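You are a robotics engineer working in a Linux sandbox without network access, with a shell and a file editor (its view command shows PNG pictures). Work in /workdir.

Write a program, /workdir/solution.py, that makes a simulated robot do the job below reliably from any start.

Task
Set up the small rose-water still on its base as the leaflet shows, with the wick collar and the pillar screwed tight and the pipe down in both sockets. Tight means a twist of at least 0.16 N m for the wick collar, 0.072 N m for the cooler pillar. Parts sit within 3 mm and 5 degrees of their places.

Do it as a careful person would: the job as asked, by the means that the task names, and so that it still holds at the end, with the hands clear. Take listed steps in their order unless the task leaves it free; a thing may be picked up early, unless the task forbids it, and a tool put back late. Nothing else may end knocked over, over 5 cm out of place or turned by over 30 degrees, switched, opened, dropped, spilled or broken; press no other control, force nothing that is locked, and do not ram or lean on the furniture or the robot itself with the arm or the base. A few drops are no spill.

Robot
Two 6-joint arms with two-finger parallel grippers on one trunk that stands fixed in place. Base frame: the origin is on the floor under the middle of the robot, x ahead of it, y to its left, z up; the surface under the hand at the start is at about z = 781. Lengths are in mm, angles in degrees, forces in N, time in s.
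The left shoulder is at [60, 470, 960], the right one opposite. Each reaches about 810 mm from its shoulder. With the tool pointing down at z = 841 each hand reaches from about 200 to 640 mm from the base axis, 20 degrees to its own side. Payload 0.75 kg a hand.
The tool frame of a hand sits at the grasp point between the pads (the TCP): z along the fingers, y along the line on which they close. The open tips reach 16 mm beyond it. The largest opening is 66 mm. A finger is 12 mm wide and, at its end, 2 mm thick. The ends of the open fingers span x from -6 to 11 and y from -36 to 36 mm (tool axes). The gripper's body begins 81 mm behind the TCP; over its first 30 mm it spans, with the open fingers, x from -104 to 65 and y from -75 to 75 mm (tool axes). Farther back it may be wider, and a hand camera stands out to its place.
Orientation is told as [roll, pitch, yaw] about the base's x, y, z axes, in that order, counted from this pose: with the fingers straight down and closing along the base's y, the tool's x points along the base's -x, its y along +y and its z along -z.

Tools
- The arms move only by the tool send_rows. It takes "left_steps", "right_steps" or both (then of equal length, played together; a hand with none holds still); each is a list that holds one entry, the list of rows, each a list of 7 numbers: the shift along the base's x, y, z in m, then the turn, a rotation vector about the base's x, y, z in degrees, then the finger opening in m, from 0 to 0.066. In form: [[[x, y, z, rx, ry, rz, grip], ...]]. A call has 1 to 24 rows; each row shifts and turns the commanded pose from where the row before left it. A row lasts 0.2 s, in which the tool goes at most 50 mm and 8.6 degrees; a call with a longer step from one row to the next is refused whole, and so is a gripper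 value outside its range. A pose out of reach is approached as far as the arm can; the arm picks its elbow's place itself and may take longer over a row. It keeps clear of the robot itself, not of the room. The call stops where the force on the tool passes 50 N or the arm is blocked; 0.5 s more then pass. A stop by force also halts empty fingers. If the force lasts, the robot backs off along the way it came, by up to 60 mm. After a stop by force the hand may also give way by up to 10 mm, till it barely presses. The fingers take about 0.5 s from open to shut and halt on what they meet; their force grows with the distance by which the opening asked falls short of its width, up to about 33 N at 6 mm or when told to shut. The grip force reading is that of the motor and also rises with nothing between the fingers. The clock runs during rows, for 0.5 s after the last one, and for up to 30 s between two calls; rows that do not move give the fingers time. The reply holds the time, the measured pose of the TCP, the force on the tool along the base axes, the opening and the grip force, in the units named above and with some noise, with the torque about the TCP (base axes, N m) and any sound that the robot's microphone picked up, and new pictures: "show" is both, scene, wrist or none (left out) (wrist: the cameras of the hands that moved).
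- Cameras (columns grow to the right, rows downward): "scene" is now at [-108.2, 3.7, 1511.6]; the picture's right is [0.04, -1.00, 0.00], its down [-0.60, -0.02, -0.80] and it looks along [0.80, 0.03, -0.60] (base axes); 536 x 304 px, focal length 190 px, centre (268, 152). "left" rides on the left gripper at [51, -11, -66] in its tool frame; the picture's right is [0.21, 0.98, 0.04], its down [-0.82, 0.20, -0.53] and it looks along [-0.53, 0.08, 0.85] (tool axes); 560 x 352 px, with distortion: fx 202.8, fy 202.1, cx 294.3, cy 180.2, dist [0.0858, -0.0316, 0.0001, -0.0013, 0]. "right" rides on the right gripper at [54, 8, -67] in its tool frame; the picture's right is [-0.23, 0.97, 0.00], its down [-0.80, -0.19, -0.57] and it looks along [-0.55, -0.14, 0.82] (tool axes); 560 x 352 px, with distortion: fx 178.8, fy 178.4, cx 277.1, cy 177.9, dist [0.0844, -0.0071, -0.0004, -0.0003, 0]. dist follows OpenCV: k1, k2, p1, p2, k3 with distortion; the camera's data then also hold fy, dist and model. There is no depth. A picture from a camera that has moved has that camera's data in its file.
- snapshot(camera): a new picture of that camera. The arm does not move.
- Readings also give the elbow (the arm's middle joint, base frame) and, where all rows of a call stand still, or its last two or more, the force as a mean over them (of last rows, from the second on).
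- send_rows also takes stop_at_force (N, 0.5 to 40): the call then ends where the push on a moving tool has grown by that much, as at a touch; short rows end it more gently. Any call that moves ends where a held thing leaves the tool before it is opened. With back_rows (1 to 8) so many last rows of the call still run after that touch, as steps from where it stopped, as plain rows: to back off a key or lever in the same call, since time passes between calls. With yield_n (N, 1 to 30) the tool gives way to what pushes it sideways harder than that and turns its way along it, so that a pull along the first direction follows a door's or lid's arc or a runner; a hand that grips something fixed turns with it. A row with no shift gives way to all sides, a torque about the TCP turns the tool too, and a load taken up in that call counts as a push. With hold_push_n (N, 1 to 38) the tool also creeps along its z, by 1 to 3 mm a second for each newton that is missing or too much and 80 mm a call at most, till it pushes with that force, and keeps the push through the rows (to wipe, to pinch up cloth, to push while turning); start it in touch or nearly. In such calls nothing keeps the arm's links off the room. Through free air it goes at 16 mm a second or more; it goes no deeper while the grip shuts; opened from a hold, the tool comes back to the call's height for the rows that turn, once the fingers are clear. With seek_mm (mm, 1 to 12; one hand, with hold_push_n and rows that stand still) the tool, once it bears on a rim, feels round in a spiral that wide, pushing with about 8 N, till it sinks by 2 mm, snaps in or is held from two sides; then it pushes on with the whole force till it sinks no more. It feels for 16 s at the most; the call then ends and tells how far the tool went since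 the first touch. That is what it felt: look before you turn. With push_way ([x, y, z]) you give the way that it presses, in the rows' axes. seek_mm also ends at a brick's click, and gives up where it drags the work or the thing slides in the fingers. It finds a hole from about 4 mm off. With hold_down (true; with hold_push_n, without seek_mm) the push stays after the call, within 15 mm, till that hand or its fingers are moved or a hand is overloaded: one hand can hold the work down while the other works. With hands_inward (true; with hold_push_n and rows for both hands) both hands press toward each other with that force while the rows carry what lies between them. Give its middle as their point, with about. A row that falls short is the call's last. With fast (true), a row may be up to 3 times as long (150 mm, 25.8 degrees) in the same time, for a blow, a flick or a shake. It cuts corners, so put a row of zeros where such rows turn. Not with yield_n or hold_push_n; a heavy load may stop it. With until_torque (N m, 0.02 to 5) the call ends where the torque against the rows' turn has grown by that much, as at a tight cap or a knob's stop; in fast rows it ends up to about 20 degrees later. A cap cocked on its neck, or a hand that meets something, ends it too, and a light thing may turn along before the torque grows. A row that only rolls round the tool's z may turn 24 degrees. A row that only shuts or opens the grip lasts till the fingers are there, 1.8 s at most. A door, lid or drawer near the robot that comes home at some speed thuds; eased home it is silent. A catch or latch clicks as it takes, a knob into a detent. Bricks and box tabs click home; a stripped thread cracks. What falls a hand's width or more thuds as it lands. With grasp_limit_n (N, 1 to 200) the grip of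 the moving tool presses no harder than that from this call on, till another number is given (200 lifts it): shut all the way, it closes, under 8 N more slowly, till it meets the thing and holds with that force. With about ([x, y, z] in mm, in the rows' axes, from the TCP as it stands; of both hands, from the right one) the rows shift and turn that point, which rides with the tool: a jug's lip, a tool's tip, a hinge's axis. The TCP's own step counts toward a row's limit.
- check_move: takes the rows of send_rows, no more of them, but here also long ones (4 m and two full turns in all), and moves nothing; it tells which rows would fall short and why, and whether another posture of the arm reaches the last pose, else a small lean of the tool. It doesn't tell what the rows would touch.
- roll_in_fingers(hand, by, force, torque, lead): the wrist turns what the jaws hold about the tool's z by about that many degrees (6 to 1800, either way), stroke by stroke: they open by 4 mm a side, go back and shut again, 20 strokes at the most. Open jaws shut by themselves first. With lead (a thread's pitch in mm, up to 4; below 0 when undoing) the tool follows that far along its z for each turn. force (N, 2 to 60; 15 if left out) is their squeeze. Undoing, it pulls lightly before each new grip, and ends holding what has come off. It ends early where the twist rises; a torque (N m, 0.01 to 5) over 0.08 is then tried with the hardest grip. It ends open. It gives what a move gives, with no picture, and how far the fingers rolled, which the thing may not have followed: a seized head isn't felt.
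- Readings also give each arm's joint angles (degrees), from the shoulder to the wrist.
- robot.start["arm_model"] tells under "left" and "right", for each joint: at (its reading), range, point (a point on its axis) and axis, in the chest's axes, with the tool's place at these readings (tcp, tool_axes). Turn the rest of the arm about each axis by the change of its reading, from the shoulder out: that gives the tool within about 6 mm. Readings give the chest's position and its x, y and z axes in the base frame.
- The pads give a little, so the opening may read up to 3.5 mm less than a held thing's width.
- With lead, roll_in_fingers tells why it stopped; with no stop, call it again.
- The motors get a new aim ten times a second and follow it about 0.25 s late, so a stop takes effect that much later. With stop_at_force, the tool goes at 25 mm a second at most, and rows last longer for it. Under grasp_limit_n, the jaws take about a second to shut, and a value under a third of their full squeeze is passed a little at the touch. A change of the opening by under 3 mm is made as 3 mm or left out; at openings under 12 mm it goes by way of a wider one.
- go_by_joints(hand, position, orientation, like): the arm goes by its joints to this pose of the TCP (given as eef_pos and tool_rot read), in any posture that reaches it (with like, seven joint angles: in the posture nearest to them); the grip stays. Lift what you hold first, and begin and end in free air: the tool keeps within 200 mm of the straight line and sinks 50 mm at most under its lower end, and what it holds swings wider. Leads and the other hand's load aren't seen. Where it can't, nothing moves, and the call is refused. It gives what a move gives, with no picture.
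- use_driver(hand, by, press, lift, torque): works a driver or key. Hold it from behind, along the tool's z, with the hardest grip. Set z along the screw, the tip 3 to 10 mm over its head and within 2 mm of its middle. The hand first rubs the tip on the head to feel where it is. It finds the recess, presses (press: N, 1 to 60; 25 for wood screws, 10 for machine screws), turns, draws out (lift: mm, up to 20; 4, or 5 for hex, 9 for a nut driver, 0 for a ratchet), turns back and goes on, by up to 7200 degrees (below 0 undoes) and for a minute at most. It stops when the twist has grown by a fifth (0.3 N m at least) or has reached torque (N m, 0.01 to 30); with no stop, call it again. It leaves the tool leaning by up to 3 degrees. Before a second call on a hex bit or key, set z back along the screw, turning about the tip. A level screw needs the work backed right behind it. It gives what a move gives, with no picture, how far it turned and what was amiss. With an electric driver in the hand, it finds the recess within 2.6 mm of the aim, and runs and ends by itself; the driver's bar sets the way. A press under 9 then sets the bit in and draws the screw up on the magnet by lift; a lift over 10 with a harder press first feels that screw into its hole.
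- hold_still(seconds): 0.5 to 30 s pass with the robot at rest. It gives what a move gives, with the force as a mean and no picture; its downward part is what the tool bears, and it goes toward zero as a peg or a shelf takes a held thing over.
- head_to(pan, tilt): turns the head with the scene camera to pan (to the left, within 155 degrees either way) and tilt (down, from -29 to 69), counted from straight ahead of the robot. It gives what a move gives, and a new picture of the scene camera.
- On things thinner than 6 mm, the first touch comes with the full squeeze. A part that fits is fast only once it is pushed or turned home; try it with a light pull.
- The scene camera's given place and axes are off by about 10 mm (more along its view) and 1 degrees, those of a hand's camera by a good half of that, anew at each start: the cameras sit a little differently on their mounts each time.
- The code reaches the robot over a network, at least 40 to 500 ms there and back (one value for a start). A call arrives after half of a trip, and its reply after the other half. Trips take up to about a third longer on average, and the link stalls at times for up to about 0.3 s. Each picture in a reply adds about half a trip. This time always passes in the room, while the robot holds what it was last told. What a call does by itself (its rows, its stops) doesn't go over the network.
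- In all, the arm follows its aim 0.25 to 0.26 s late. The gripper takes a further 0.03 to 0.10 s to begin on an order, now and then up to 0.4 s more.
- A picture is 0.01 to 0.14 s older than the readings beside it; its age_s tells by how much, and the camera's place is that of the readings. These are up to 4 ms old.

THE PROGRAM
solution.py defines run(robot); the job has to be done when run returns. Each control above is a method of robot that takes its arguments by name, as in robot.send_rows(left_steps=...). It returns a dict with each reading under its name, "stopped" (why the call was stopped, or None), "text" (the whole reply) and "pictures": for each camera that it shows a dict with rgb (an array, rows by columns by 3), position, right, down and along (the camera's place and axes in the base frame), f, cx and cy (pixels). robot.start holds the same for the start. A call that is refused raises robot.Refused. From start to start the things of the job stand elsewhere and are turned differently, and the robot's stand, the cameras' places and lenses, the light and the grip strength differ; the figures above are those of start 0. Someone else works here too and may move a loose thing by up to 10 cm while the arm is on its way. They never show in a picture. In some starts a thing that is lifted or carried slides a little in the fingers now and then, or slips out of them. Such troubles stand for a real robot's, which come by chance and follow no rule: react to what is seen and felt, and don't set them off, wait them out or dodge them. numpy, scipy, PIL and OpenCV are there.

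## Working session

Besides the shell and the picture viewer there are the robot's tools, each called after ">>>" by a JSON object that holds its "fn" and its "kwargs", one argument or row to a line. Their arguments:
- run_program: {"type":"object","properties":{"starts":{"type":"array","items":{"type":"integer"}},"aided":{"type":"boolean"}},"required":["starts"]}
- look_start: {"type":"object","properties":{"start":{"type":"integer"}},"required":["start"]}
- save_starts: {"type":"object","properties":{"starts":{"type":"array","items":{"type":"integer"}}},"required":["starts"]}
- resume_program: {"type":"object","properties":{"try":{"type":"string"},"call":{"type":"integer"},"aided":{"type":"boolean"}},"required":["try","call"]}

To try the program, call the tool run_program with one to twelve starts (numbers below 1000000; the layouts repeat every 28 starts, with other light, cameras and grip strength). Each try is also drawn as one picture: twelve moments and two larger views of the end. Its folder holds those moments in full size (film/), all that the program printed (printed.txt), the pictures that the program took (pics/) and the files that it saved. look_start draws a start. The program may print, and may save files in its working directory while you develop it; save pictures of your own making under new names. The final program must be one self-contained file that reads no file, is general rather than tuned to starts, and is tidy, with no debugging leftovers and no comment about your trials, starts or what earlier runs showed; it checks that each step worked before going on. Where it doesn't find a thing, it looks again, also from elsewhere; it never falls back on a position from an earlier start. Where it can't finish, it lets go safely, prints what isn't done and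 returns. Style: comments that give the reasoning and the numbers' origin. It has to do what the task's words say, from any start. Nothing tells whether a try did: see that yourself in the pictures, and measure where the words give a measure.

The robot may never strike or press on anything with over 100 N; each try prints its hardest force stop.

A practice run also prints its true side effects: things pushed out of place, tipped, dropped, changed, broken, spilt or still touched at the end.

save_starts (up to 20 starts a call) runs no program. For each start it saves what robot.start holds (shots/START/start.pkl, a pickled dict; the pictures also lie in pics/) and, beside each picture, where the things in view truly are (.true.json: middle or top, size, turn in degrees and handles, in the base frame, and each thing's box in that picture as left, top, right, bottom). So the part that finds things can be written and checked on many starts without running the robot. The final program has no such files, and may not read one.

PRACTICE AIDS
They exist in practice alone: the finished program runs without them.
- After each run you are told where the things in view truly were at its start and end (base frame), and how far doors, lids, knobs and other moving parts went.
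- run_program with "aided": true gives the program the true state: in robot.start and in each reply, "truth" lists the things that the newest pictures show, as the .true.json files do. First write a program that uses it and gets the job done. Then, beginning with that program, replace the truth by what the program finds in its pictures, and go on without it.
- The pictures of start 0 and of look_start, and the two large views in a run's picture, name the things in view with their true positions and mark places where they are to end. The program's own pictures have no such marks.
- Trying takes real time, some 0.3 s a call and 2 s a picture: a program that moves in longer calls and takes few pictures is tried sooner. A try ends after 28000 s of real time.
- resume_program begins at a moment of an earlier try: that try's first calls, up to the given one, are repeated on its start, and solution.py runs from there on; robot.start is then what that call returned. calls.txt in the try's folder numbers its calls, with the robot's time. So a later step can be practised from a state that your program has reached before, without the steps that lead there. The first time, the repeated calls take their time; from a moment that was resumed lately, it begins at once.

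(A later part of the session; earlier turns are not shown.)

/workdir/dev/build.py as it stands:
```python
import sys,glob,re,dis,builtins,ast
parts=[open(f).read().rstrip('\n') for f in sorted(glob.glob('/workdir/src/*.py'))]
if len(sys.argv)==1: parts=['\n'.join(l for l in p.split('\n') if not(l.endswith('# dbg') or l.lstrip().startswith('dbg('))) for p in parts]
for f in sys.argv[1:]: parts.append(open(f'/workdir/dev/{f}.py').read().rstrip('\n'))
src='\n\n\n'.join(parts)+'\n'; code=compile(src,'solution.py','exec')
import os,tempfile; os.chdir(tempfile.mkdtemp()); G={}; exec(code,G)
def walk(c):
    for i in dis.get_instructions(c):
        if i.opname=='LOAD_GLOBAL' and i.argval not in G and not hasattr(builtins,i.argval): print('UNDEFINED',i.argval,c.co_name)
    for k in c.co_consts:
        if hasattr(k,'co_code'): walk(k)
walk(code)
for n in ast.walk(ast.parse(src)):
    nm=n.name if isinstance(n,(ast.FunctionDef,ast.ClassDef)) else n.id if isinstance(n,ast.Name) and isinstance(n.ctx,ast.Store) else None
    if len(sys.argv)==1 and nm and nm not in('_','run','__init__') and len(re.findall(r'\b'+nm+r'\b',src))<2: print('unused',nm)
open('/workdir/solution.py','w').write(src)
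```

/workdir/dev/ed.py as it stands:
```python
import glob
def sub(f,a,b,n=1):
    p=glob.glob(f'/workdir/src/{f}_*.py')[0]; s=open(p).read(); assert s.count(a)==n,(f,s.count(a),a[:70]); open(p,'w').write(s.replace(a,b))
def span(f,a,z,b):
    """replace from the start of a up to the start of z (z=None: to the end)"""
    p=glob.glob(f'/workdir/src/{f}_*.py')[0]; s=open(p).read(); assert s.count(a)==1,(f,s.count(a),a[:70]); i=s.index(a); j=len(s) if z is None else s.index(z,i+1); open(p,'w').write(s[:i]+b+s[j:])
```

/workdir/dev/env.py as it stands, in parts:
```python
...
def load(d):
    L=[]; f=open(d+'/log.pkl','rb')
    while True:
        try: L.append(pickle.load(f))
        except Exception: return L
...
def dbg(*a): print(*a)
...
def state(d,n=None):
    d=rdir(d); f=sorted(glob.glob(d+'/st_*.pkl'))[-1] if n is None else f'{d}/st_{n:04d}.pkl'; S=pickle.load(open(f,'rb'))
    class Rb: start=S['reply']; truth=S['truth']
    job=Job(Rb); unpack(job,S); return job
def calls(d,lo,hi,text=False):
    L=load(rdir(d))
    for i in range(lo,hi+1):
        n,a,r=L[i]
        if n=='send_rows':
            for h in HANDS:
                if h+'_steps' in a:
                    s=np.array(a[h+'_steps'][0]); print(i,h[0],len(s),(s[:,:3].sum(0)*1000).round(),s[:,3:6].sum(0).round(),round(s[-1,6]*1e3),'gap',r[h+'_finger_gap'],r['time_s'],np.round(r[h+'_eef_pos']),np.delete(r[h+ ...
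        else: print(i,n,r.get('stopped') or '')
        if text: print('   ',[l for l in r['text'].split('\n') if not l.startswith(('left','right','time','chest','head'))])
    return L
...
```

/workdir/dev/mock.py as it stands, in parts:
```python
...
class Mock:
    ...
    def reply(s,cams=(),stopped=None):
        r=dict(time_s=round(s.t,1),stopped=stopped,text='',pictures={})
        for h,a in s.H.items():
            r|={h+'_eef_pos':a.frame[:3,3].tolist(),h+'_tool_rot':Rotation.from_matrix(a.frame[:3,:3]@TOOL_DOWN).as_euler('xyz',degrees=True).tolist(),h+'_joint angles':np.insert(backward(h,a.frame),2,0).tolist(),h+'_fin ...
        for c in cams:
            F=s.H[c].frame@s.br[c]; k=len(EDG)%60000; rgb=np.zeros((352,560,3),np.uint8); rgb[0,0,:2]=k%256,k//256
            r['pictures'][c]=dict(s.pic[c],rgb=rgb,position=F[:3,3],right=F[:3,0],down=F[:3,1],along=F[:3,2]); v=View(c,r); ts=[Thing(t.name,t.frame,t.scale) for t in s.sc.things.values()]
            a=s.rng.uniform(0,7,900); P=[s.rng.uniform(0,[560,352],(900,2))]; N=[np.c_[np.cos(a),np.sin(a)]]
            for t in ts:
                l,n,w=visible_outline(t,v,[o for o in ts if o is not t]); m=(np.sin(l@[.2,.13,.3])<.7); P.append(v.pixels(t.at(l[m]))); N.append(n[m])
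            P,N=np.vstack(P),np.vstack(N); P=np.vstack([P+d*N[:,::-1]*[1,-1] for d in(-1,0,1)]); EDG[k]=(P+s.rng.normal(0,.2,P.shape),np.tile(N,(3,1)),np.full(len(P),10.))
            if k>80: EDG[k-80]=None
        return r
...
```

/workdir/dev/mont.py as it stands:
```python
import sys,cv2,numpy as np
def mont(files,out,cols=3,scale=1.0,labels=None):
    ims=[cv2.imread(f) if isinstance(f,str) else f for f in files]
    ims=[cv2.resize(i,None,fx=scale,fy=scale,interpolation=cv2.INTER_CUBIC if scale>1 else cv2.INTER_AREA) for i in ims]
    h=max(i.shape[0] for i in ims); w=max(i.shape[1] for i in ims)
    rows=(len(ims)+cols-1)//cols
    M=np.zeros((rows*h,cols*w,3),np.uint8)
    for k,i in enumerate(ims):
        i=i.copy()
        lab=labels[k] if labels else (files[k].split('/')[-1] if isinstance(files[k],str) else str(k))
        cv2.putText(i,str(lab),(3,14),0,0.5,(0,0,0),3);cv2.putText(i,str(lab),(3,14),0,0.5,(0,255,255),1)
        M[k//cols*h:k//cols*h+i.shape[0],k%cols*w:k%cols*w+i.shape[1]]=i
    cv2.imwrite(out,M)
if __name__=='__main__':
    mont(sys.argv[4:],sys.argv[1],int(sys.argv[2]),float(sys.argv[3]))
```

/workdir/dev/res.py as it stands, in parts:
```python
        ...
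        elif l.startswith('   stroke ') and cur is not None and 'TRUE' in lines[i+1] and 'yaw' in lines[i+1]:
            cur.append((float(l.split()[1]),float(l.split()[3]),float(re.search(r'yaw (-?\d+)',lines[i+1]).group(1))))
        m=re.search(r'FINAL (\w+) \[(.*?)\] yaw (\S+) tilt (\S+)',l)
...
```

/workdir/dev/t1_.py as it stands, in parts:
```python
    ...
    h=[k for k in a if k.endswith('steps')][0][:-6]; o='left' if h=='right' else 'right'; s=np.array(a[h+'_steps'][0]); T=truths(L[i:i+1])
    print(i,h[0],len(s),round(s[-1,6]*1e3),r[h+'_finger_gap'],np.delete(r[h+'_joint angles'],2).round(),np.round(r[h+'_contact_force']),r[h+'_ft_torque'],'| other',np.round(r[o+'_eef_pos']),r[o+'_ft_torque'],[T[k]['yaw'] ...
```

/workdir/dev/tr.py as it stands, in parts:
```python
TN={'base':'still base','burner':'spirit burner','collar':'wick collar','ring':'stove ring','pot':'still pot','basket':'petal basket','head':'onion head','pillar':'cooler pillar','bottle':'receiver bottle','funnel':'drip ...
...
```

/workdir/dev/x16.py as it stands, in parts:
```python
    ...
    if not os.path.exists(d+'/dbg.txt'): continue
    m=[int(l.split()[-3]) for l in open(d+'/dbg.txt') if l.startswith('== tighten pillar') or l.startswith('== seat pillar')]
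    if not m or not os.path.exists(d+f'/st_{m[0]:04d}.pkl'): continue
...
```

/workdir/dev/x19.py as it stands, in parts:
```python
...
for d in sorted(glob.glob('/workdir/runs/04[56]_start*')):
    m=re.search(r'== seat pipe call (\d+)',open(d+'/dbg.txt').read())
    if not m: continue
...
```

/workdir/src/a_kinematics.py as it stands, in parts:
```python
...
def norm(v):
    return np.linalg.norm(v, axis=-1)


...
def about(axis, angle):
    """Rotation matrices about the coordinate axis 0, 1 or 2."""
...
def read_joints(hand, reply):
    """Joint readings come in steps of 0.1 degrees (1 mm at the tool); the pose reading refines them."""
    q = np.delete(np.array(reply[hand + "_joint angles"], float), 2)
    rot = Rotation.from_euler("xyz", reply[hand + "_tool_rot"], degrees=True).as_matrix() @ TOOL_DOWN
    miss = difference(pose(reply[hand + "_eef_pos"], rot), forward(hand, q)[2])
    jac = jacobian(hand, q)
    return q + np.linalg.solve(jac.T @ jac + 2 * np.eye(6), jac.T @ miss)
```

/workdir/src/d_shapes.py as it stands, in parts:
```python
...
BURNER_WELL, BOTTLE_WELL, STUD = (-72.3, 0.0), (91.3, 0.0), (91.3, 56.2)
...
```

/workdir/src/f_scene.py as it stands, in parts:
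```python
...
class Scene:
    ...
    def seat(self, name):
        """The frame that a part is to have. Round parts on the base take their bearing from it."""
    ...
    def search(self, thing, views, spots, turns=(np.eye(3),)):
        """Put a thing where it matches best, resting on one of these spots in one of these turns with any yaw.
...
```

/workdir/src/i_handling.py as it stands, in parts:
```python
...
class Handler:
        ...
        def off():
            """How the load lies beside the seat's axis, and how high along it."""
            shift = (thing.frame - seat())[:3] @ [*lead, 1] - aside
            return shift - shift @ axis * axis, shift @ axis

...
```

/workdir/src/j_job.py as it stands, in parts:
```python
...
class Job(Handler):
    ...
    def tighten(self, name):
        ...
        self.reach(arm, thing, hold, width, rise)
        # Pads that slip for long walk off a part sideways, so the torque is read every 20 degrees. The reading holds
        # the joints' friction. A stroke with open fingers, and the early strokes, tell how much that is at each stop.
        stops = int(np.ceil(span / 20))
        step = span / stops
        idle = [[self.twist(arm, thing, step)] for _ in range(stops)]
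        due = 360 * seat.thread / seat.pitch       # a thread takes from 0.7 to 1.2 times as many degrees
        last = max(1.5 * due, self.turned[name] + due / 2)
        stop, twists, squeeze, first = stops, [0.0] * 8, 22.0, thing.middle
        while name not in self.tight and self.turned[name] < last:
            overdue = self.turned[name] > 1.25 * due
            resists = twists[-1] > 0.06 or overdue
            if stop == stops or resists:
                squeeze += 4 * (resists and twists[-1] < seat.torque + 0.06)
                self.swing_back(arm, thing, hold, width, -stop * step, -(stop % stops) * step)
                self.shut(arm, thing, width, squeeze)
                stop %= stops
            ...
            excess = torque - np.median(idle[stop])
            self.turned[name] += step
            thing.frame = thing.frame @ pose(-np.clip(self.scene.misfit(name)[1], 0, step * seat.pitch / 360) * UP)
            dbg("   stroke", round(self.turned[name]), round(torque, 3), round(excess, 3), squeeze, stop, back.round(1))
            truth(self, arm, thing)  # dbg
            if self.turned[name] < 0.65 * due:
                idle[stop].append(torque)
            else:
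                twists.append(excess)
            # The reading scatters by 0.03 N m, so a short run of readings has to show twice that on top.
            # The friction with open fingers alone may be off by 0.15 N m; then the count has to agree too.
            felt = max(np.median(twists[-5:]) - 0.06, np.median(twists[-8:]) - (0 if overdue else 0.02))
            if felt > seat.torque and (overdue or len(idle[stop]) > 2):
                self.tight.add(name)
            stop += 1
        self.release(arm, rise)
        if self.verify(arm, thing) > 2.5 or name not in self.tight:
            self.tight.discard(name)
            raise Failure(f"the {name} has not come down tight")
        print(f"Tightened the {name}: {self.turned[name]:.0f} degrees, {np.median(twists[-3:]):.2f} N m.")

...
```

```bash
cd /workdir/dev && cat > x22.py <<'EOF'
# creep of the stack
from env import *
OUT={}
for d in sorted(glob.glob('/workdir/runs/04[1-9]*_start*')+glob.glob('/workdir/runs/05*_start*')):
    if not os.path.exists(d+'/dbg.txt') or not os.path.exists(d+'/log.pkl'): continue
    marks=[(int(l.split()[-3]),' '.join(l.split()[1:3])) for l in open(d+'/dbg.txt') if l.startswith('== ')]
    nm=os.path.basename(d).replace('_start','s')
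    if not any(m=='seat pipe' for _,m in marks): continue
    sc=pickle.load(open(sorted(glob.glob(d+'/st_*.pkl'))[-1],'rb'))['scene']['scale']
    f=open(d+'/log.pkl','rb'); i=-1; T={}; rows=[]; t=0
    while True:
        try: n,a,r=pickle.load(f)
        except Exception: break
        i+=1; t=r.get('time_s',t)
        for x in r.get('truth') or []: T[x['name']]=x
        if r.get('truth') and len(T)>12 and all(TN[k] in T for k in TN): rows.append([i,t,T[TN['base']]['yaw'],*[c for k in ('base','ring','pot','head','pillar','drum','pipe','bottle','funnel') for c in T[TN[k]]['centre'][:2]],any(x['name']==TN['head'] for x in r['truth'])])
    OUT[nm]=(marks,sc,np.array(rows,float))
pickle.dump(OUT,open('creep.pkl','wb'))
EOF
python3 x22.py; cat > x23.py <<'EOF'
from env import *
O=pickle.load(open('creep.pkl','rb')); R=[]
for nm,(marks,sc,A) in O.items():
    well=A[:,3:5]+(about(2,A[:,2])@[*sc*np.array(BURNER_WELL),0])[:,:2]; off=A[:,9:11]-well
    M={}
    for k,m in marks: M.setdefault(m,k)
    def at(lo,hi):
        s=(A[:,0]>=lo)&(A[:,0]<hi)&(A[:,-1]>0); return off[s].mean(0) if s.any() else np.full(2,np.nan)
    ks=[M['seat pillar']-4,M['tighten pillar'],(M['tighten pillar']+M['seat bottle'])//2,M['seat bottle']-6,M['seat drum'],M['seat pipe'],99999]
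    v=np.array([at(a,b) for a,b in zip(ks,ks[1:])])
    if norm(v[-1])<8: R.append(norm(v)); 
    if norm(v[-1])>2.4 and norm(v[-1])<8: print(nm,' '.join(f'({x:.1f},{y:.1f})' for x,y in v),'| ring',(A[-1,5:7]-well[-1]).round(1),'pot',A[-1,7:9]-A[-1,5:7],'head',A[-1,9:11]-A[-1,7:9])
R=np.array(R); print(len(R),np.nanmean(R,0),(R>3).mean(0),(R>2.5).mean(0))
EOF
python3 x23.py
```

```text
041s17 (-1.8,0.6) (-2.6,1.4) (-1.6,2.0) (-1.9,2.5) (-1.9,2.5) (-2.2,1.9) | ring [-0.9  0.5] pot [-1.  1.] head [-1. -1.]
041s5 (1.3,-1.2) (1.4,0.4) (1.1,1.9) (1.7,2.3) (1.7,2.3) (1.3,2.0) | ring [0.7 0.3] pot [1. 1.] head [-1.  1.]
042s10 (1.7,0.5) (1.6,0.3) (2.1,0.8) (2.9,1.0) (2.9,1.0) (2.9,1.1) | ring [ 0.9 -0. ] pot [1. 1.] head [1. 0.]
045s45 (2.3,-1.4) (1.4,-1.4) (1.4,-1.2) (2.4,-0.4) (2.4,-0.4) (2.4,-0.6) | ring [1.4 0.6] pot [ 1. -1.] head [ 0. -1.]
045s49 (1.7,0.9) (1.9,1.1) (2.1,1.9) (1.7,1.9) (1.7,1.9) (1.7,1.9) | ring [ 0.7 -0.1] pot [0. 1.] head [1. 1.]
045s72 (1.8,1.4) (1.3,1.8) (0.8,2.5) (1.6,2.5) (2.0,2.5) (1.8,2.3) | ring [1.  0.5] pot [1. 1.] head [1. 0.]
049s116 (0.7,1.1) (1.8,1.2) (1.5,1.6) (2.0,1.2) (2.0,2.1) (2.3,1.4) | ring [1.  0.1] pot [1. 1.] head [ 1. -1.]
51 [1.49 1.41 1.4  1.59 1.59 1.48] [0.   0.02 0.   0.04 0.06 0.02] [0.1  0.04 0.08 0.14 0.14 0.12]
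```

```bash
cd /workdir && python3 dev/tw5.py 049 | cut -c1-260 | head -13; grep "  strokes" runs/049_start11[45]/dbg.txt; grep -A1 "^   stroke " runs/049_start114/dbg.txt | grep -v "^--" | paste - - | awk 'NR>51' | sed 's/ *stroke//; s/ *TRUE pillar//; s/  */ /g' | awk 'NR%12==0 || NR>88' | cut -c1-110
```

```text
pillar
049s111    18 stall@ 1764 end  1836 sq 30 free sd 0.034 max 0.12 | after: 18 14 6 18 | dy -0 -0 -0 -0
049s112    18 stall@ 1302 end  1375 sq 30 free sd 0.028 max 0.07 | after: 12 17 13 28 | dy 4 -0 -0 -0
049s113    18 stall@ 1558 end  1595 sq 34 free sd 0.042 max 0.28 | after: 16 18 | dy -0 -0
049s114    17 stall@ 1767 end  2217 sq106 free sd 0.034 max 0.11 | after: 3 14 6 -3 8 3 -2 18 3 24 3 -4 0 5 -2 5 10 2 15 -1 -1 8 3 -2 -0 9 -10 | dy 5 -0 -0 -0 -0 -1 1 -0
runs/049_start114/dbg.txt:  strokes 9.2 left 5.0 19.0 210.0
runs/049_start114/dbg.txt:  strokes 39.4 right 55.0 113.0 50.0
runs/049_start114/dbg.txt:  strokes 28.6 right 55.0 113.0 70.0
runs/049_start115/dbg.txt:  strokes 9.5 left 5.0 19.0 210.0
runs/049_start115/dbg.txt:  strokes 20.8 right 45.0 116.0 80.0
 200 0.079 -0.029 22.0 2 [1.9 1.9 0. ]	 TRUE 779 pillar [ 0.8 -0.2 3.5] yaw -22 tilt 0 base 547,44,-74
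 400 0.077 -0.007 22.0 2 [-0.4 0.7 0. ]	 TRUE 813 pillar [-0.1 0.1 3.5] yaw 136 tilt 0 base 548,43,-74
 600 0.058 -0.026 22.0 2 [0.6 2.4 0. ]	 TRUE 851 pillar [-0.1 -1.2 2.5] yaw -63 tilt 0 base 549,43,-73
 800 0.087 0.004 22.0 2 [-0.3 3.8 0. ]	 TRUE 885 pillar [ 0.2 -0.2 1.5] yaw 99 tilt 0 base 550,43,-73
 1000 0.098 0.014 22.0 2 [1.2 4.3 0. ]	 TRUE 927 pillar [ 0.8 -0.2 1.5] yaw -83 tilt 0 base 548,42,-74
 1200 0.086 0.002 22.0 2 [-0.6 3.1 0. ]	 TRUE 968 pillar [-0.1 0.1 1.5] yaw 91 tilt 0 base 549,42,-74
 1400 0.045 -0.039 22.0 2 [0.8 5. 0. ]	 TRUE 1006 pillar [ 0.6 -1.1 0.5] yaw -105 tilt 0 base 548,41,-74
 1483 0.024 -0.02 22.0 1 [-1. 4.6 0. ]	 TRUE 1025 pillar [ 0.2 -0.2 0.5] yaw 177 tilt 0 base 550,41,-73
 1500 0.105 0.021 22.0 2 [-1. 4.6 0. ]	 TRUE 1026 pillar [ 0.2 -0.2 0.5] yaw 161 tilt 0 base 550,41,-73
 1517 0.09 -0.014 22.0 0 [-1.3 4. 0. ]	 TRUE 1035 pillar [ 0.2 -0.2 0.5] yaw 144 tilt 0 base 550,41,-73
 1533 0.048 0.003 22.0 1 [-1.3 4. 0. ]	 TRUE 1036 pillar [-0.1 -1.2 0.5] yaw 125 tilt 0 base 551,41,-73
 1550 0.054 -0.03 22.0 2 [-1.3 4. 0. ]	 TRUE 1037 pillar [ 1.1 -0.5 0.5] yaw 108 tilt 0 base 550,41,-73
 1567 0.143 0.039 22.0 0 [-1.6 4.1 0. ]	 TRUE 1046 pillar [ 0.2 -0.2 0.5] yaw 91 tilt 0 base 550,40,-73
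 1583 0.009 -0.035 22.0 1 [-1.6 4.1 0. ]	 TRUE 1047 pillar [ 0.2 -0.2 0.5] yaw 74 tilt 0 base 551,41,-73
 1600 0.061 -0.023 22.0 2 [-1.6 4.1 0. ]	 TRUE 1048 pillar [ 0.2 -0.2 -0.5] yaw 57 tilt 0 base 551,41,-73
 1617 0.05 -0.053 22.0 0 [-2.4 4.3 0. ]	 TRUE 1054 pillar [-0.1 0.1 -0.5] yaw 38 tilt 0 base 550,40,-74
 1633 0.015 -0.029 22.0 1 [-2.4 4.3 0. ]	 TRUE 1055 pillar [-0.1 0.1 -0.5] yaw 19 tilt 0 base 550,40,-74
 1650 0.084 -0.0 22.0 2 [-2.4 4.3 0. ]	 TRUE 1056 pillar [-0.1 0.1 -0.5] yaw 2 tilt 0 base 549,40,-74
 1667 0.124 0.02 22.0 0 [0.2 5. 0. ]	 TRUE 1064 pillar [-0.1 0.1 -0.5] yaw -15 tilt 0 base 550,40,-74
 1683 0.034 -0.01 22.0 1 [0.2 5. 0. ]	 TRUE 1065 pillar [ 0.2 -0.2 -0.5] yaw -35 tilt 0 base 550,40,-73
 1700 0.111 0.027 22.0 2 [0.2 5. 0. ]	 TRUE 1066 pillar [ 0.2 -0.2 -0.5] yaw -52 tilt 0 base 550,40,-73
 1717 0.131 0.027 22.0 0 [-1.5 5. 0. ]	 TRUE 1072 pillar [ 0.2 -0.2 -0.5] yaw -69 tilt 0 base 551,40,-73
 1733 0.066 0.021 22.0 1 [-1.5 5. 0. ]	 TRUE 1073 pillar [-0.8 0.1 -0.5] yaw -86 tilt 0 base 551,40,-73
 1750 0.125 0.041 22.0 2 [-1.5 5. 0. ]	 TRUE 1074 pillar [ 0.2 -0.2 -0.5] yaw -102 tilt 0 base 551,41,-73
 1767 0.188 0.085 22.0 0 [-3.1 3.8 0. ]	 TRUE 1080 pillar [-0.1 -1.2 -0.5] yaw -116 tilt 0 base 551,40,-73
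 1783 0.075 0.031 26.0 1 [-2.9 5. 0. ]	 TRUE 1089 pillar [ 0.2 -0.2 -0.5] yaw -121 tilt 0 base 550,40,-73
 1800 0.221 0.137 26.0 2 [-2.9 5. 0. ]	 TRUE 1090 pillar [-0.1 0.1 -0.5] yaw -121 tilt 0 base 549,39,-74
 1817 0.168 0.064 26.0 0 [-1. 5. 0.]	 TRUE 1096 pillar [-0.1 0.1 -0.5] yaw -121 tilt 0 base 549,39,-74
 1833 0.018 -0.026 30.0 1 [0.3 5. 0. ]	 TRUE 1104 pillar [ 0.6 -1.1 -0.5] yaw -121 tilt 0 base 548,38,-74
 1850 0.169 0.085 30.0 2 [0.3 5. 0. ]	 TRUE 1105 pillar [ 0.6 0.2 -0.5] yaw -121 tilt 0 base 547,38,-75
 1867 0.131 0.028 34.0 0 [3.3 5. 0. ]	 TRUE 1113 pillar [ 0.3 -0.8 -0.5] yaw -120 tilt 0 base 547,38,-75
 1883 0.03 -0.015 38.0 1 [3.7 5. 0. ]	 TRUE 1120 pillar [ 0.3 -0.8 -0.5] yaw -121 tilt 0 base 547,38,-75
 1900 0.261 0.177 42.0 2 [3.3 5. 0. ]	 TRUE 1129 pillar [ 0.3 -0.8 -0.5] yaw -121 tilt 0 base 546,39,-75
 1917 0.135 0.031 42.0 0 [4.8 5. 0. ]	 TRUE 1137 pillar [ 0.3 -0.8 -0.5] yaw -121 tilt 0 base 546,39,-75
 1933 0.286 0.241 46.0 1 [5. 5. 0.]	 TRUE 1145 pillar [ 0.3 -0.8 -0.5] yaw -121 tilt 0 base 546,39,-75
 1950 0.116 0.032 46.0 2 [3.9 5. 0. ]	 TRUE 1153 pillar [ 0.3 -0.8 -0.5] yaw -121 tilt 0 base 545,38,-75
 1967 0.064 -0.039 50.0 0 [5. 5. 0.]	 TRUE 1159 pillar [ 0.3 -0.8 -0.5] yaw -121 tilt 0 base 545,38,-75
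 1983 0.05 0.005 54.0 1 [5. 5. 0.]	 TRUE 1166 pillar [ 0.3 -0.8 -0.5] yaw -121 tilt 0 base 545,38,-75
 2000 0.135 0.052 58.0 2 [5. 5. 0.]	 TRUE 1175 pillar [ 0.3 0.5 -0.5] yaw -121 tilt 0 base 544,38,-76
 2017 0.082 -0.022 62.0 0 [5. 5. 0.]	 TRUE 1182 pillar [ 0.1 -0.4 -0.5] yaw -120 tilt 0 base 544,38,-76
 2033 0.09 0.046 66.0 1 [5. 5. 0.]	 TRUE 1190 pillar [ 0.1 -0.4 -0.5] yaw -121 tilt 0 base 544,38,-76
 2050 0.181 0.097 70.0 2 [5. 5. 0.]	 TRUE 1196 pillar [ 0.1 -0.4 -0.5] yaw -120 tilt 0 base 543,36,-76
 2067 0.124 0.02 74.0 0 [5. 5. 0.]	 TRUE 1202 pillar [-0.2 -1.4 -0.5] yaw -121 tilt 0 base 543,36,-76
 2083 0.199 0.154 78.0 1 [5. 5. 0.]	 TRUE 1208 pillar [ 0.1 -0.4 -0.5] yaw -122 tilt 0 base 542,36,-76
 2100 0.071 -0.013 78.0 2 [5. 5. 0.]	 TRUE 1217 pillar [ 1.1 -0.7 -0.5] yaw -120 tilt 0 base 542,37,-76
 2117 0.098 -0.006 82.0 0 [5. 5. 0.]	 TRUE 1223 pillar [ 1.1 -0.7 -0.5] yaw -120 tilt 0 base 542,37,-76
 2133 0.122 0.078 86.0 1 [5. 5. 0.]	 TRUE 1230 pillar [ 1.1 -0.7 -0.5] yaw -121 tilt 0 base 542,37,-76
 2150 0.115 0.031 90.0 2 [5. 5. 0.]	 TRUE 1237 pillar [ 0.8 -1.7 -0.5] yaw -120 tilt 0 base 542,37,-76
 2167 0.086 -0.017 94.0 0 [5. 5. 0.]	 TRUE 1245 pillar [ 1.1 -0.7 -0.5] yaw -121 tilt 0 base 542,37,-76
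 2183 0.039 -0.005 98.0 1 [5. 5. 0.]	 TRUE 1254 pillar [ 1.1 -0.7 -0.5] yaw -121 tilt 0 base 542,37,-76
 2200 0.177 0.094 102.0 2 [5. 5. 0.]	 TRUE 1261 pillar [-0.1 -0.1 -0.5] yaw -119 tilt 0 base 542,36,-77
 2217 0.003 -0.101 106.0 0 [5. 5. 0.]	 TRUE 1267 pillar [-0.1 -0.1 -0.5] yaw -121 tilt 0 base 541,36,-77
 2234 0.137 0.064 26.0 0 [ 0. -1.7 -0. ]	 TRUE 1344 pillar [ 0.6 -1.3 -0.5] yaw -121 tilt 0 base 540,35,-77
 2252 -0.017 0.007 30.0 1 [1.4 1.2 0. ]	 TRUE 1351 pillar [ 0.4 -0.9 -0.5] yaw -121 tilt 0 base 539,35,-78
 2269 0.258 0.113 34.0 2 [2.7 3.6 0. ]	 TRUE 1358 pillar [ 0.4 -0.9 -0.5] yaw -121 tilt 0 base 538,34,-78
 2287 0.185 0.017 38.0 3 [2.5 5. 0. ]	 TRUE 1364 pillar [ 0.4 0.5 -0.5] yaw -121 tilt 0 base 537,34,-79
 2304 0.222 0.149 42.0 0 [4.8 1.6 0. ]	 TRUE 1373 pillar [ 0.2 -0.5 -0.5] yaw -121 tilt 0 base 537,34,-79
 2322 0.034 0.058 42.0 1 [5. 4.9 0. ]	 TRUE 1382 pillar [ 0.2 -0.5 -0.5] yaw -121 tilt 0 base 536,33,-79
 2339 0.224 0.079 46.0 2 [5. 5. 0.]	 TRUE 1390 pillar [ 0.2 -0.5 -0.5] yaw -121 tilt 0 base 536,33,-79
 2357 0.208 0.04 50.0 3 [5. 5. 0.]	 TRUE 1397 pillar [ 0.1 -1.5 -0.5] yaw -121 tilt 0 base 537,33,-79
 2374 0.155 0.082 54.0 0 [5. 5. 0.]	 TRUE 1405 pillar [ 1.2 -0.7 -0.5] yaw -121 tilt 0 base 536,33,-79
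 2392 -0.043 -0.019 58.0 1 [5. 5. 0.]	 TRUE 1412 pillar [-0.9 0.1 -0.5] yaw -121 tilt 0 base 536,32,-80
 2409 0.255 0.11 62.0 2 [5. 5. 0.]	 TRUE 1420 pillar [-0.9 0.1 -0.5] yaw -121 tilt 0 base 536,32,-80
 2427 0.247 0.079 66.0 3 [5. 5. 0.]	 TRUE 1429 pillar [ 1.2 -0.7 -0.5] yaw -122 tilt 0 base 535,33,-79
numpy/_core/_methods.py:222: RuntimeWarning: Degrees of freedom <= 0 for slice
  ret = _var(a, axis=axis, dtype=dtype, out=out, ddof=ddof,
numpy/_core/_methods.py:180: RuntimeWarning: invalid value encountered in divide
  arrmean = um.true_divide(arrmean, div, out=arrmean,
numpy/_core/_methods.py:214: RuntimeWarning: invalid value encountered in scalar divide
  ret = ret.dtype.type(ret / rcount)
Traceback (most recent call last):
  File "/workdir/dev/tw5.py", line 23, in <module>
    print(f"{d:7s} {c[0,0]:5.0f} stall@{c[k-1,0]:5.0f} end {c[-1,0]:5.0f} sq{c[-1,3]:3.0f} free sd {free.std():.3f} max {free.max():.2f} | after:",' '.join(f'{x*100:.0f}' for x in c[k:,2]),'| dy',' '.join(f'{x:.0f}' for x in dy[k-1:][:8]))
                                                                                                                         ~~~~~~~~^^
ValueError: zero-size array to reduction operation maximum which has no identity
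```

```bash
cd /workdir/dev && sed -n '/^def jacobian/,/^def /p;/^def true_tool/,/^def joints_for/p' ../src/a_kinematics.py; cat > x24.py <<'EOF'
from env import *
import re
OUT={}
for d in sorted(glob.glob('/workdir/runs/04[3-9]*_start*')+glob.glob('/workdir/runs/05*_start*')):
    if not os.path.exists(d+'/dbg.txt') or not os.path.exists(d+'/log.pkl'): continue
    lines=open(d+'/dbg.txt').read().split('\n'); cur=None; S=[]; k0=None
    for i,l in enumerate(lines):
        if l.startswith('== '):
            cur=l.startswith('== tighten pillar') and k0 is None
            if cur: k0=int(l.split()[-3])
        elif cur and l.startswith('   stroke ') and 'yaw' in lines[i+1]:
            w=l.split(); S.append([int(lines[i+1].split()[1]),*map(float,w[1:6]),float(re.search(r'yaw (-?\d+)',lines[i+1])[1])])
    if len(S)<20: continue
    nm=os.path.basename(d).replace('_start','s'); job=state(nm,k0); S=np.array(S); want=set(S[:,0].astype(int))
    f=open(d+'/log.pkl','rb'); R=[]
    for i in range(int(S[-1,0])+1):
        n,a,r=pickle.load(f)
        if i in want:
            h=[k[:-6] for k in a if k.endswith('steps')][0]; R.append([*read_joints(h,r),*r[h+'_contact_force'],*r[h+'_ft_torque'],r[h+'_finger_gap'],r[h+'_grip_force']])
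    OUT[nm]=(h,job.rig.arms[h].errors,job.scene.things['pillar'].frame,S,np.array(R))
pickle.dump(OUT,open('strokes.pkl','wb')); print(len(OUT))
EOF
python3 x24.py; cat > x25.py <<'EOF'
from env import *
O=pickle.load(open('strokes.pkl','rb'))
h,e,F,S,R=O['049s114']
for s,r in list(zip(S,R))[98:124]: print(int(s[1]),int(s[5]),s[3],r[6:9],r[9:12],r[12:])
EOF
python3 x25.py
```

```text
def true_tool(hand, errors, q):
    return mounting(hand, errors) @ forward(hand, q + errors[:6])[2]


def joints_for(hand, errors, tool):
def jacobian(hand, q, focus=np.eye(4)):
    """Shift and turn of the tool, or of a frame on it, for one degree of each joint."""
    return difference(forward(hand, q + 0.01 * np.eye(6))[2] @ focus, forward(hand, q)[2] @ focus).T / 0.01


def read_joints(hand, reply):
37
1650 2 -0.0 [ -9.6 -14.6   1.6] [ 0.25 -0.07  0.15] [13.3 18. ]
1667 0 0.02 [14.1  7.6  0.2] [-0.06  0.24  0.1 ] [15.6 21.7]
1683 1 -0.01 [-11.2 -13.    1.1] [ 0.27 -0.07  0.07] [15.6 21.3]
1700 2 0.027 [-10.5 -15.3   1.5] [ 0.27 -0.04  0.15] [15.6 21.1]
1717 0 0.027 [18.3 11.2 -3.7] [-0.06  0.23  0.09] [15.6 21.3]
1733 1 0.021 [-7.9 -9.3  1.2] [ 0.2  -0.05  0.09] [15.6 19.7]
1750 2 0.041 [-12.9 -17.3   2.1] [0.2  0.02 0.17] [15.6 20.4]
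1767 0 0.085 [19.4 11.4 -4. ] [-0.08  0.24  0.16] [15.3 20.3]
1783 1 0.031 [-3.8 -4.4 -0.7] [ 0.26 -0.14  0.08] [15.1 22.2]
1800 2 0.137 [-5.7 -9.3  0.2] [0.14 0.01 0.24] [13.5 32.9]
1817 0 0.064 [21.2 13.1 -0.5] [-0.07  0.26  0.16] [13.3 33.1]
1833 1 -0.026 [-4.2 -6.1  0.7] [ 0.19 -0.17  0.03] [13.5 33. ]
1850 2 0.085 [ -8.1 -14.9   0.3] [ 0.13 -0.08  0.23] [12.7 33.2]
1867 0 0.028 [19.1 12.9 -2. ] [-0.04  0.2   0.12] [13.5 33.5]
1883 1 -0.015 [-13.7 -14.6   1.9] [ 0.2  -0.04  0.05] [15.1 32.9]
1900 2 0.177 [-13.  -14.5   1.6] [ 0.13 -0.01  0.24] [15.3 33.2]
1917 0 0.031 [19.5 13.2 -4.4] [-0.02  0.22  0.13] [14.6 33.1]
1933 1 0.241 [-11.7 -11.2   2. ] [ 0.23 -0.03  0.3 ] [15.3 32.9]
1950 2 0.032 [ -8.5 -11.8   1.1] [ 0.16 -0.03  0.13] [14.  33.3]
1967 0 -0.039 [18.8 13.3  0.1] [-0.03  0.2   0.05] [14.3 32.8]
1983 1 0.005 [ -9.5 -10.9   1.2] [ 0.18 -0.08  0.06] [15.1 32.9]
2000 2 0.052 [ -8.2 -12.1   0.3] [ 0.2  -0.03  0.16] [14.  33.4]
2017 0 -0.022 [17.2 10.1 -1.5] [-0.01  0.27  0.09] [13.3 33. ]
2033 1 0.046 [ -8.6 -11.8   1. ] [ 0.26 -0.1   0.11] [14.8 32.7]
2050 2 0.097 [-11.6 -14.1   1.3] [ 0.12 -0.1   0.21] [13.8 32.9]
2067 0 0.02 [18.1 11.5  0. ] [-0.03  0.25  0.13] [13.3 32. ]
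```

```bash
cd /workdir/dev && cat > x25.py <<'EOF'
import pickle,numpy as np
out=pickle.load(open('/tmp/tw5.pkl','rb')); F={}; seen=set()
stats={'3rd/12':lambda t:np.sort(t[-12:])[-3],'4th/12':lambda t:np.sort(t[-12:])[-4],'2nd/12':lambda t:np.sort(t[-12:])[-2],'mean12':lambda t:np.mean(t[-12:]),'mean8':lambda t:np.mean(t[-8:]),'top4mean':lambda t:np.sort(t[-12:])[-4:].mean()}
for d,n,c in out:
    if n!='pillar' or len(c)<40 or d in seen or d<'040': continue
    seen.add(d); c=np.array(c); step=np.diff(c[:,0]); dy=-((np.diff(c[:,5])+180)%360-180)
    k=np.nonzero(dy>0.5*step)[0][-1]+1; t=np.r_[np.zeros(12),c[:,2]*(c[:,0]>0.65*1476)]
    F[d]=[max(f(t[:12+j]) for j in range(1,k+1)) for f in stats.values()]
    if len(c)-k>6: print(d,len(c)-k,' '.join(f'{x*100:.0f}' for x in c[k:,2][:16]),'|',[np.round([f(t[:12+k+j]) for f in stats.values()],2).tolist() for j in (8,12) if k+j<=len(c)])
A=np.array(list(F.values())); print(len(A),list(stats))
for j,n in enumerate(stats): o=np.argsort(-A[:,j])[:5]; print(n,[(list(F)[i],round(float(A[i,j]),3)) for i in o])
EOF
python3 x25.py
```

```text
040s14 9 8 4 11 13 15 5 12 16 20 | [[0.13, 0.12, 0.15, 0.07, 0.1, 0.14]]
040s5 13 -6 -5 8 24 29 -1 -2 11 20 25 -3 -10 18 | [[0.11, 0.08, 0.24, 0.05, 0.07, 0.18], [0.24, 0.2, 0.25, 0.08, 0.09, 0.25]]
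041s5 27 6 -1 -2 -0 -0 6 -0 -13 5 1 5 6 -14 -3 -0 9 | [[0.02, 0.01, 0.06, -0.0, -0.01, 0.04], [0.06, 0.05, 0.06, 0.01, 0.01, 0.06]]
042s8 7 -3 12 25 14 -3 5 14 | []
043s37 7 4 11 9 14 13 7 14 | []
045s42 8 8 9 7 18 19 11 8 15 | [[0.15, 0.11, 0.18, 0.08, 0.12, 0.16]]
046s105 7 12 7 4 8 11 17 18 | []
046s106 11 15 6 6 4 8 20 12 6 8 19 19 | [[0.12, 0.08, 0.15, 0.06, 0.1, 0.14]]
046s109 11 4 5 7 21 4 2 11 22 14 6 13 | [[0.11, 0.07, 0.21, 0.07, 0.1, 0.15]]
049s114 28 8 3 14 6 -3 8 3 -2 18 3 24 3 -4 0 5 -2 | [[0.08, 0.06, 0.08, 0.04, 0.05, 0.09], [0.14, 0.08, 0.18, 0.07, 0.07, 0.16]]
049s115 9 11 13 0 11 -13 14 -2 8 19 | [[0.11, 0.11, 0.13, 0.04, 0.05, 0.12]]
049s119 7 10 9 9 11 -1 23 17 | []
61 ['3rd/12', '4th/12', '2nd/12', 'mean12', 'mean8', 'top4mean']
3rd/12 [('046s108', 0.094), ('041s21', 0.078), ('040s5', 0.075), ('043s44', 0.056), ('045s80', 0.055)]
4th/12 [('041s21', 0.056), ('040s17', 0.049), ('040s5', 0.042), ('045s80', 0.042), ('049s117', 0.039)]
2nd/12 [('046s108', 0.124), ('041s21', 0.084), ('040s5', 0.082), ('042s2', 0.077), ('040s2', 0.07)]
mean12 [('041s21', 0.042), ('040s5', 0.03), ('040s17', 0.027), ('041s20', 0.025), ('041s11', 0.024)]
mean8 [('041s21', 0.045), ('040s5', 0.039), ('040s17', 0.033), ('041s20', 0.031), ('041s11', 0.03)]
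top4mean [('046s108', 0.096), ('041s21', 0.077), ('040s5', 0.073), ('040s17', 0.062), ('042s2', 0.061)]
```

```bash
cd /workdir/dev && sed "s/n!='pillar' or len(c)<40/n!='collar' or len(c)<20/; s/0.65\*1476/0.65*1206/; s/len(c)-k>6/len(c)-k>9/" x25.py > x26.py && python3 x26.py | cut -c1-200 | grep -v "^mean\|^top\|^2nd\|^4th"; python3 - <<'EOF'
import pickle,numpy as np
for d,n,c in pickle.load(open('/tmp/tw5.pkl','rb')):
    if d=='046s108' and n=='pillar':
        c=np.array(c); dy=-((np.diff(c[:,5])+180)%360-180); print(' '.join(f'{x*100:.0f}/{y:.0f}' for x,y in zip(c[-40:,2],dy[-40:])))
EOF
```

```text
65 ['3rd/12', '4th/12', '2nd/12', 'mean12', 'mean8', 'top4mean']
3rd/12 [('041s12', 0.077), ('045s60', 0.076), ('043s55', 0.076), ('043s44', 0.076), ('049s120', 0.07)]
3/19 -2/18 -4/18 0/19 -4/19 -4/19 -2/19 -3/18 -2/19 0/18 0/20 12/20 -3/18 -0/19 -1/18 -1/18 -6/18 -4/19 16/19 -1/17 9/18 -9/16 -0/18 -5/18 -1/19 4/19 0/18 -1/18 2/19 3/19 -2/19 -3/19 2/19 2/19 4/18 4/19 10/18 22/1 14/-0 19/-0
```

```bash
cd /workdir/dev && cat > e1.py <<'EOF'
from ed import *
sub('j','[0.0] * 8, 22.0','[0.0] * 12, 22.0')
span('j','''                twists.append(excess)
''','''                self.tight.add(name)''','''                twists = twists[1:] + [excess]
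            # The reading scatters by 0.03 N m, so a few high ones have to show twice that on top, and as a thread may
            # bind for a moment, the mean has to rise as well. The friction with open fingers alone may be off by
            # 0.15 N m; then the count has to agree too.
            felt = max(sorted(twists)[-3] - 0.06, np.median(twists[-8:]) - (0 if overdue else 0.02))
            if felt > seat.torque and np.mean(twists) > 0.05 and (overdue or len(idle[stop]) > 2):
''')
sub('j','{np.median(twists[-3:]):.2f} N m','{sorted(twists)[-3]:.2f} N m')
EOF
python3 e1.py; cd ..; python3 dev/build.py rec && (OMP_NUM_THREADS=1 timeout 560 python3 dev/mock.py 9 2>&1 | grep -v "^Seated" | tail -8)
```

```text
## 9
Tightened the collar: 1255 degrees, 0.30 N m.
Tightened the pillar: 1522 degrees, 0.30 N m.
The still is set up.
   1342 sim s 157 s 449 MB; not home: []
```

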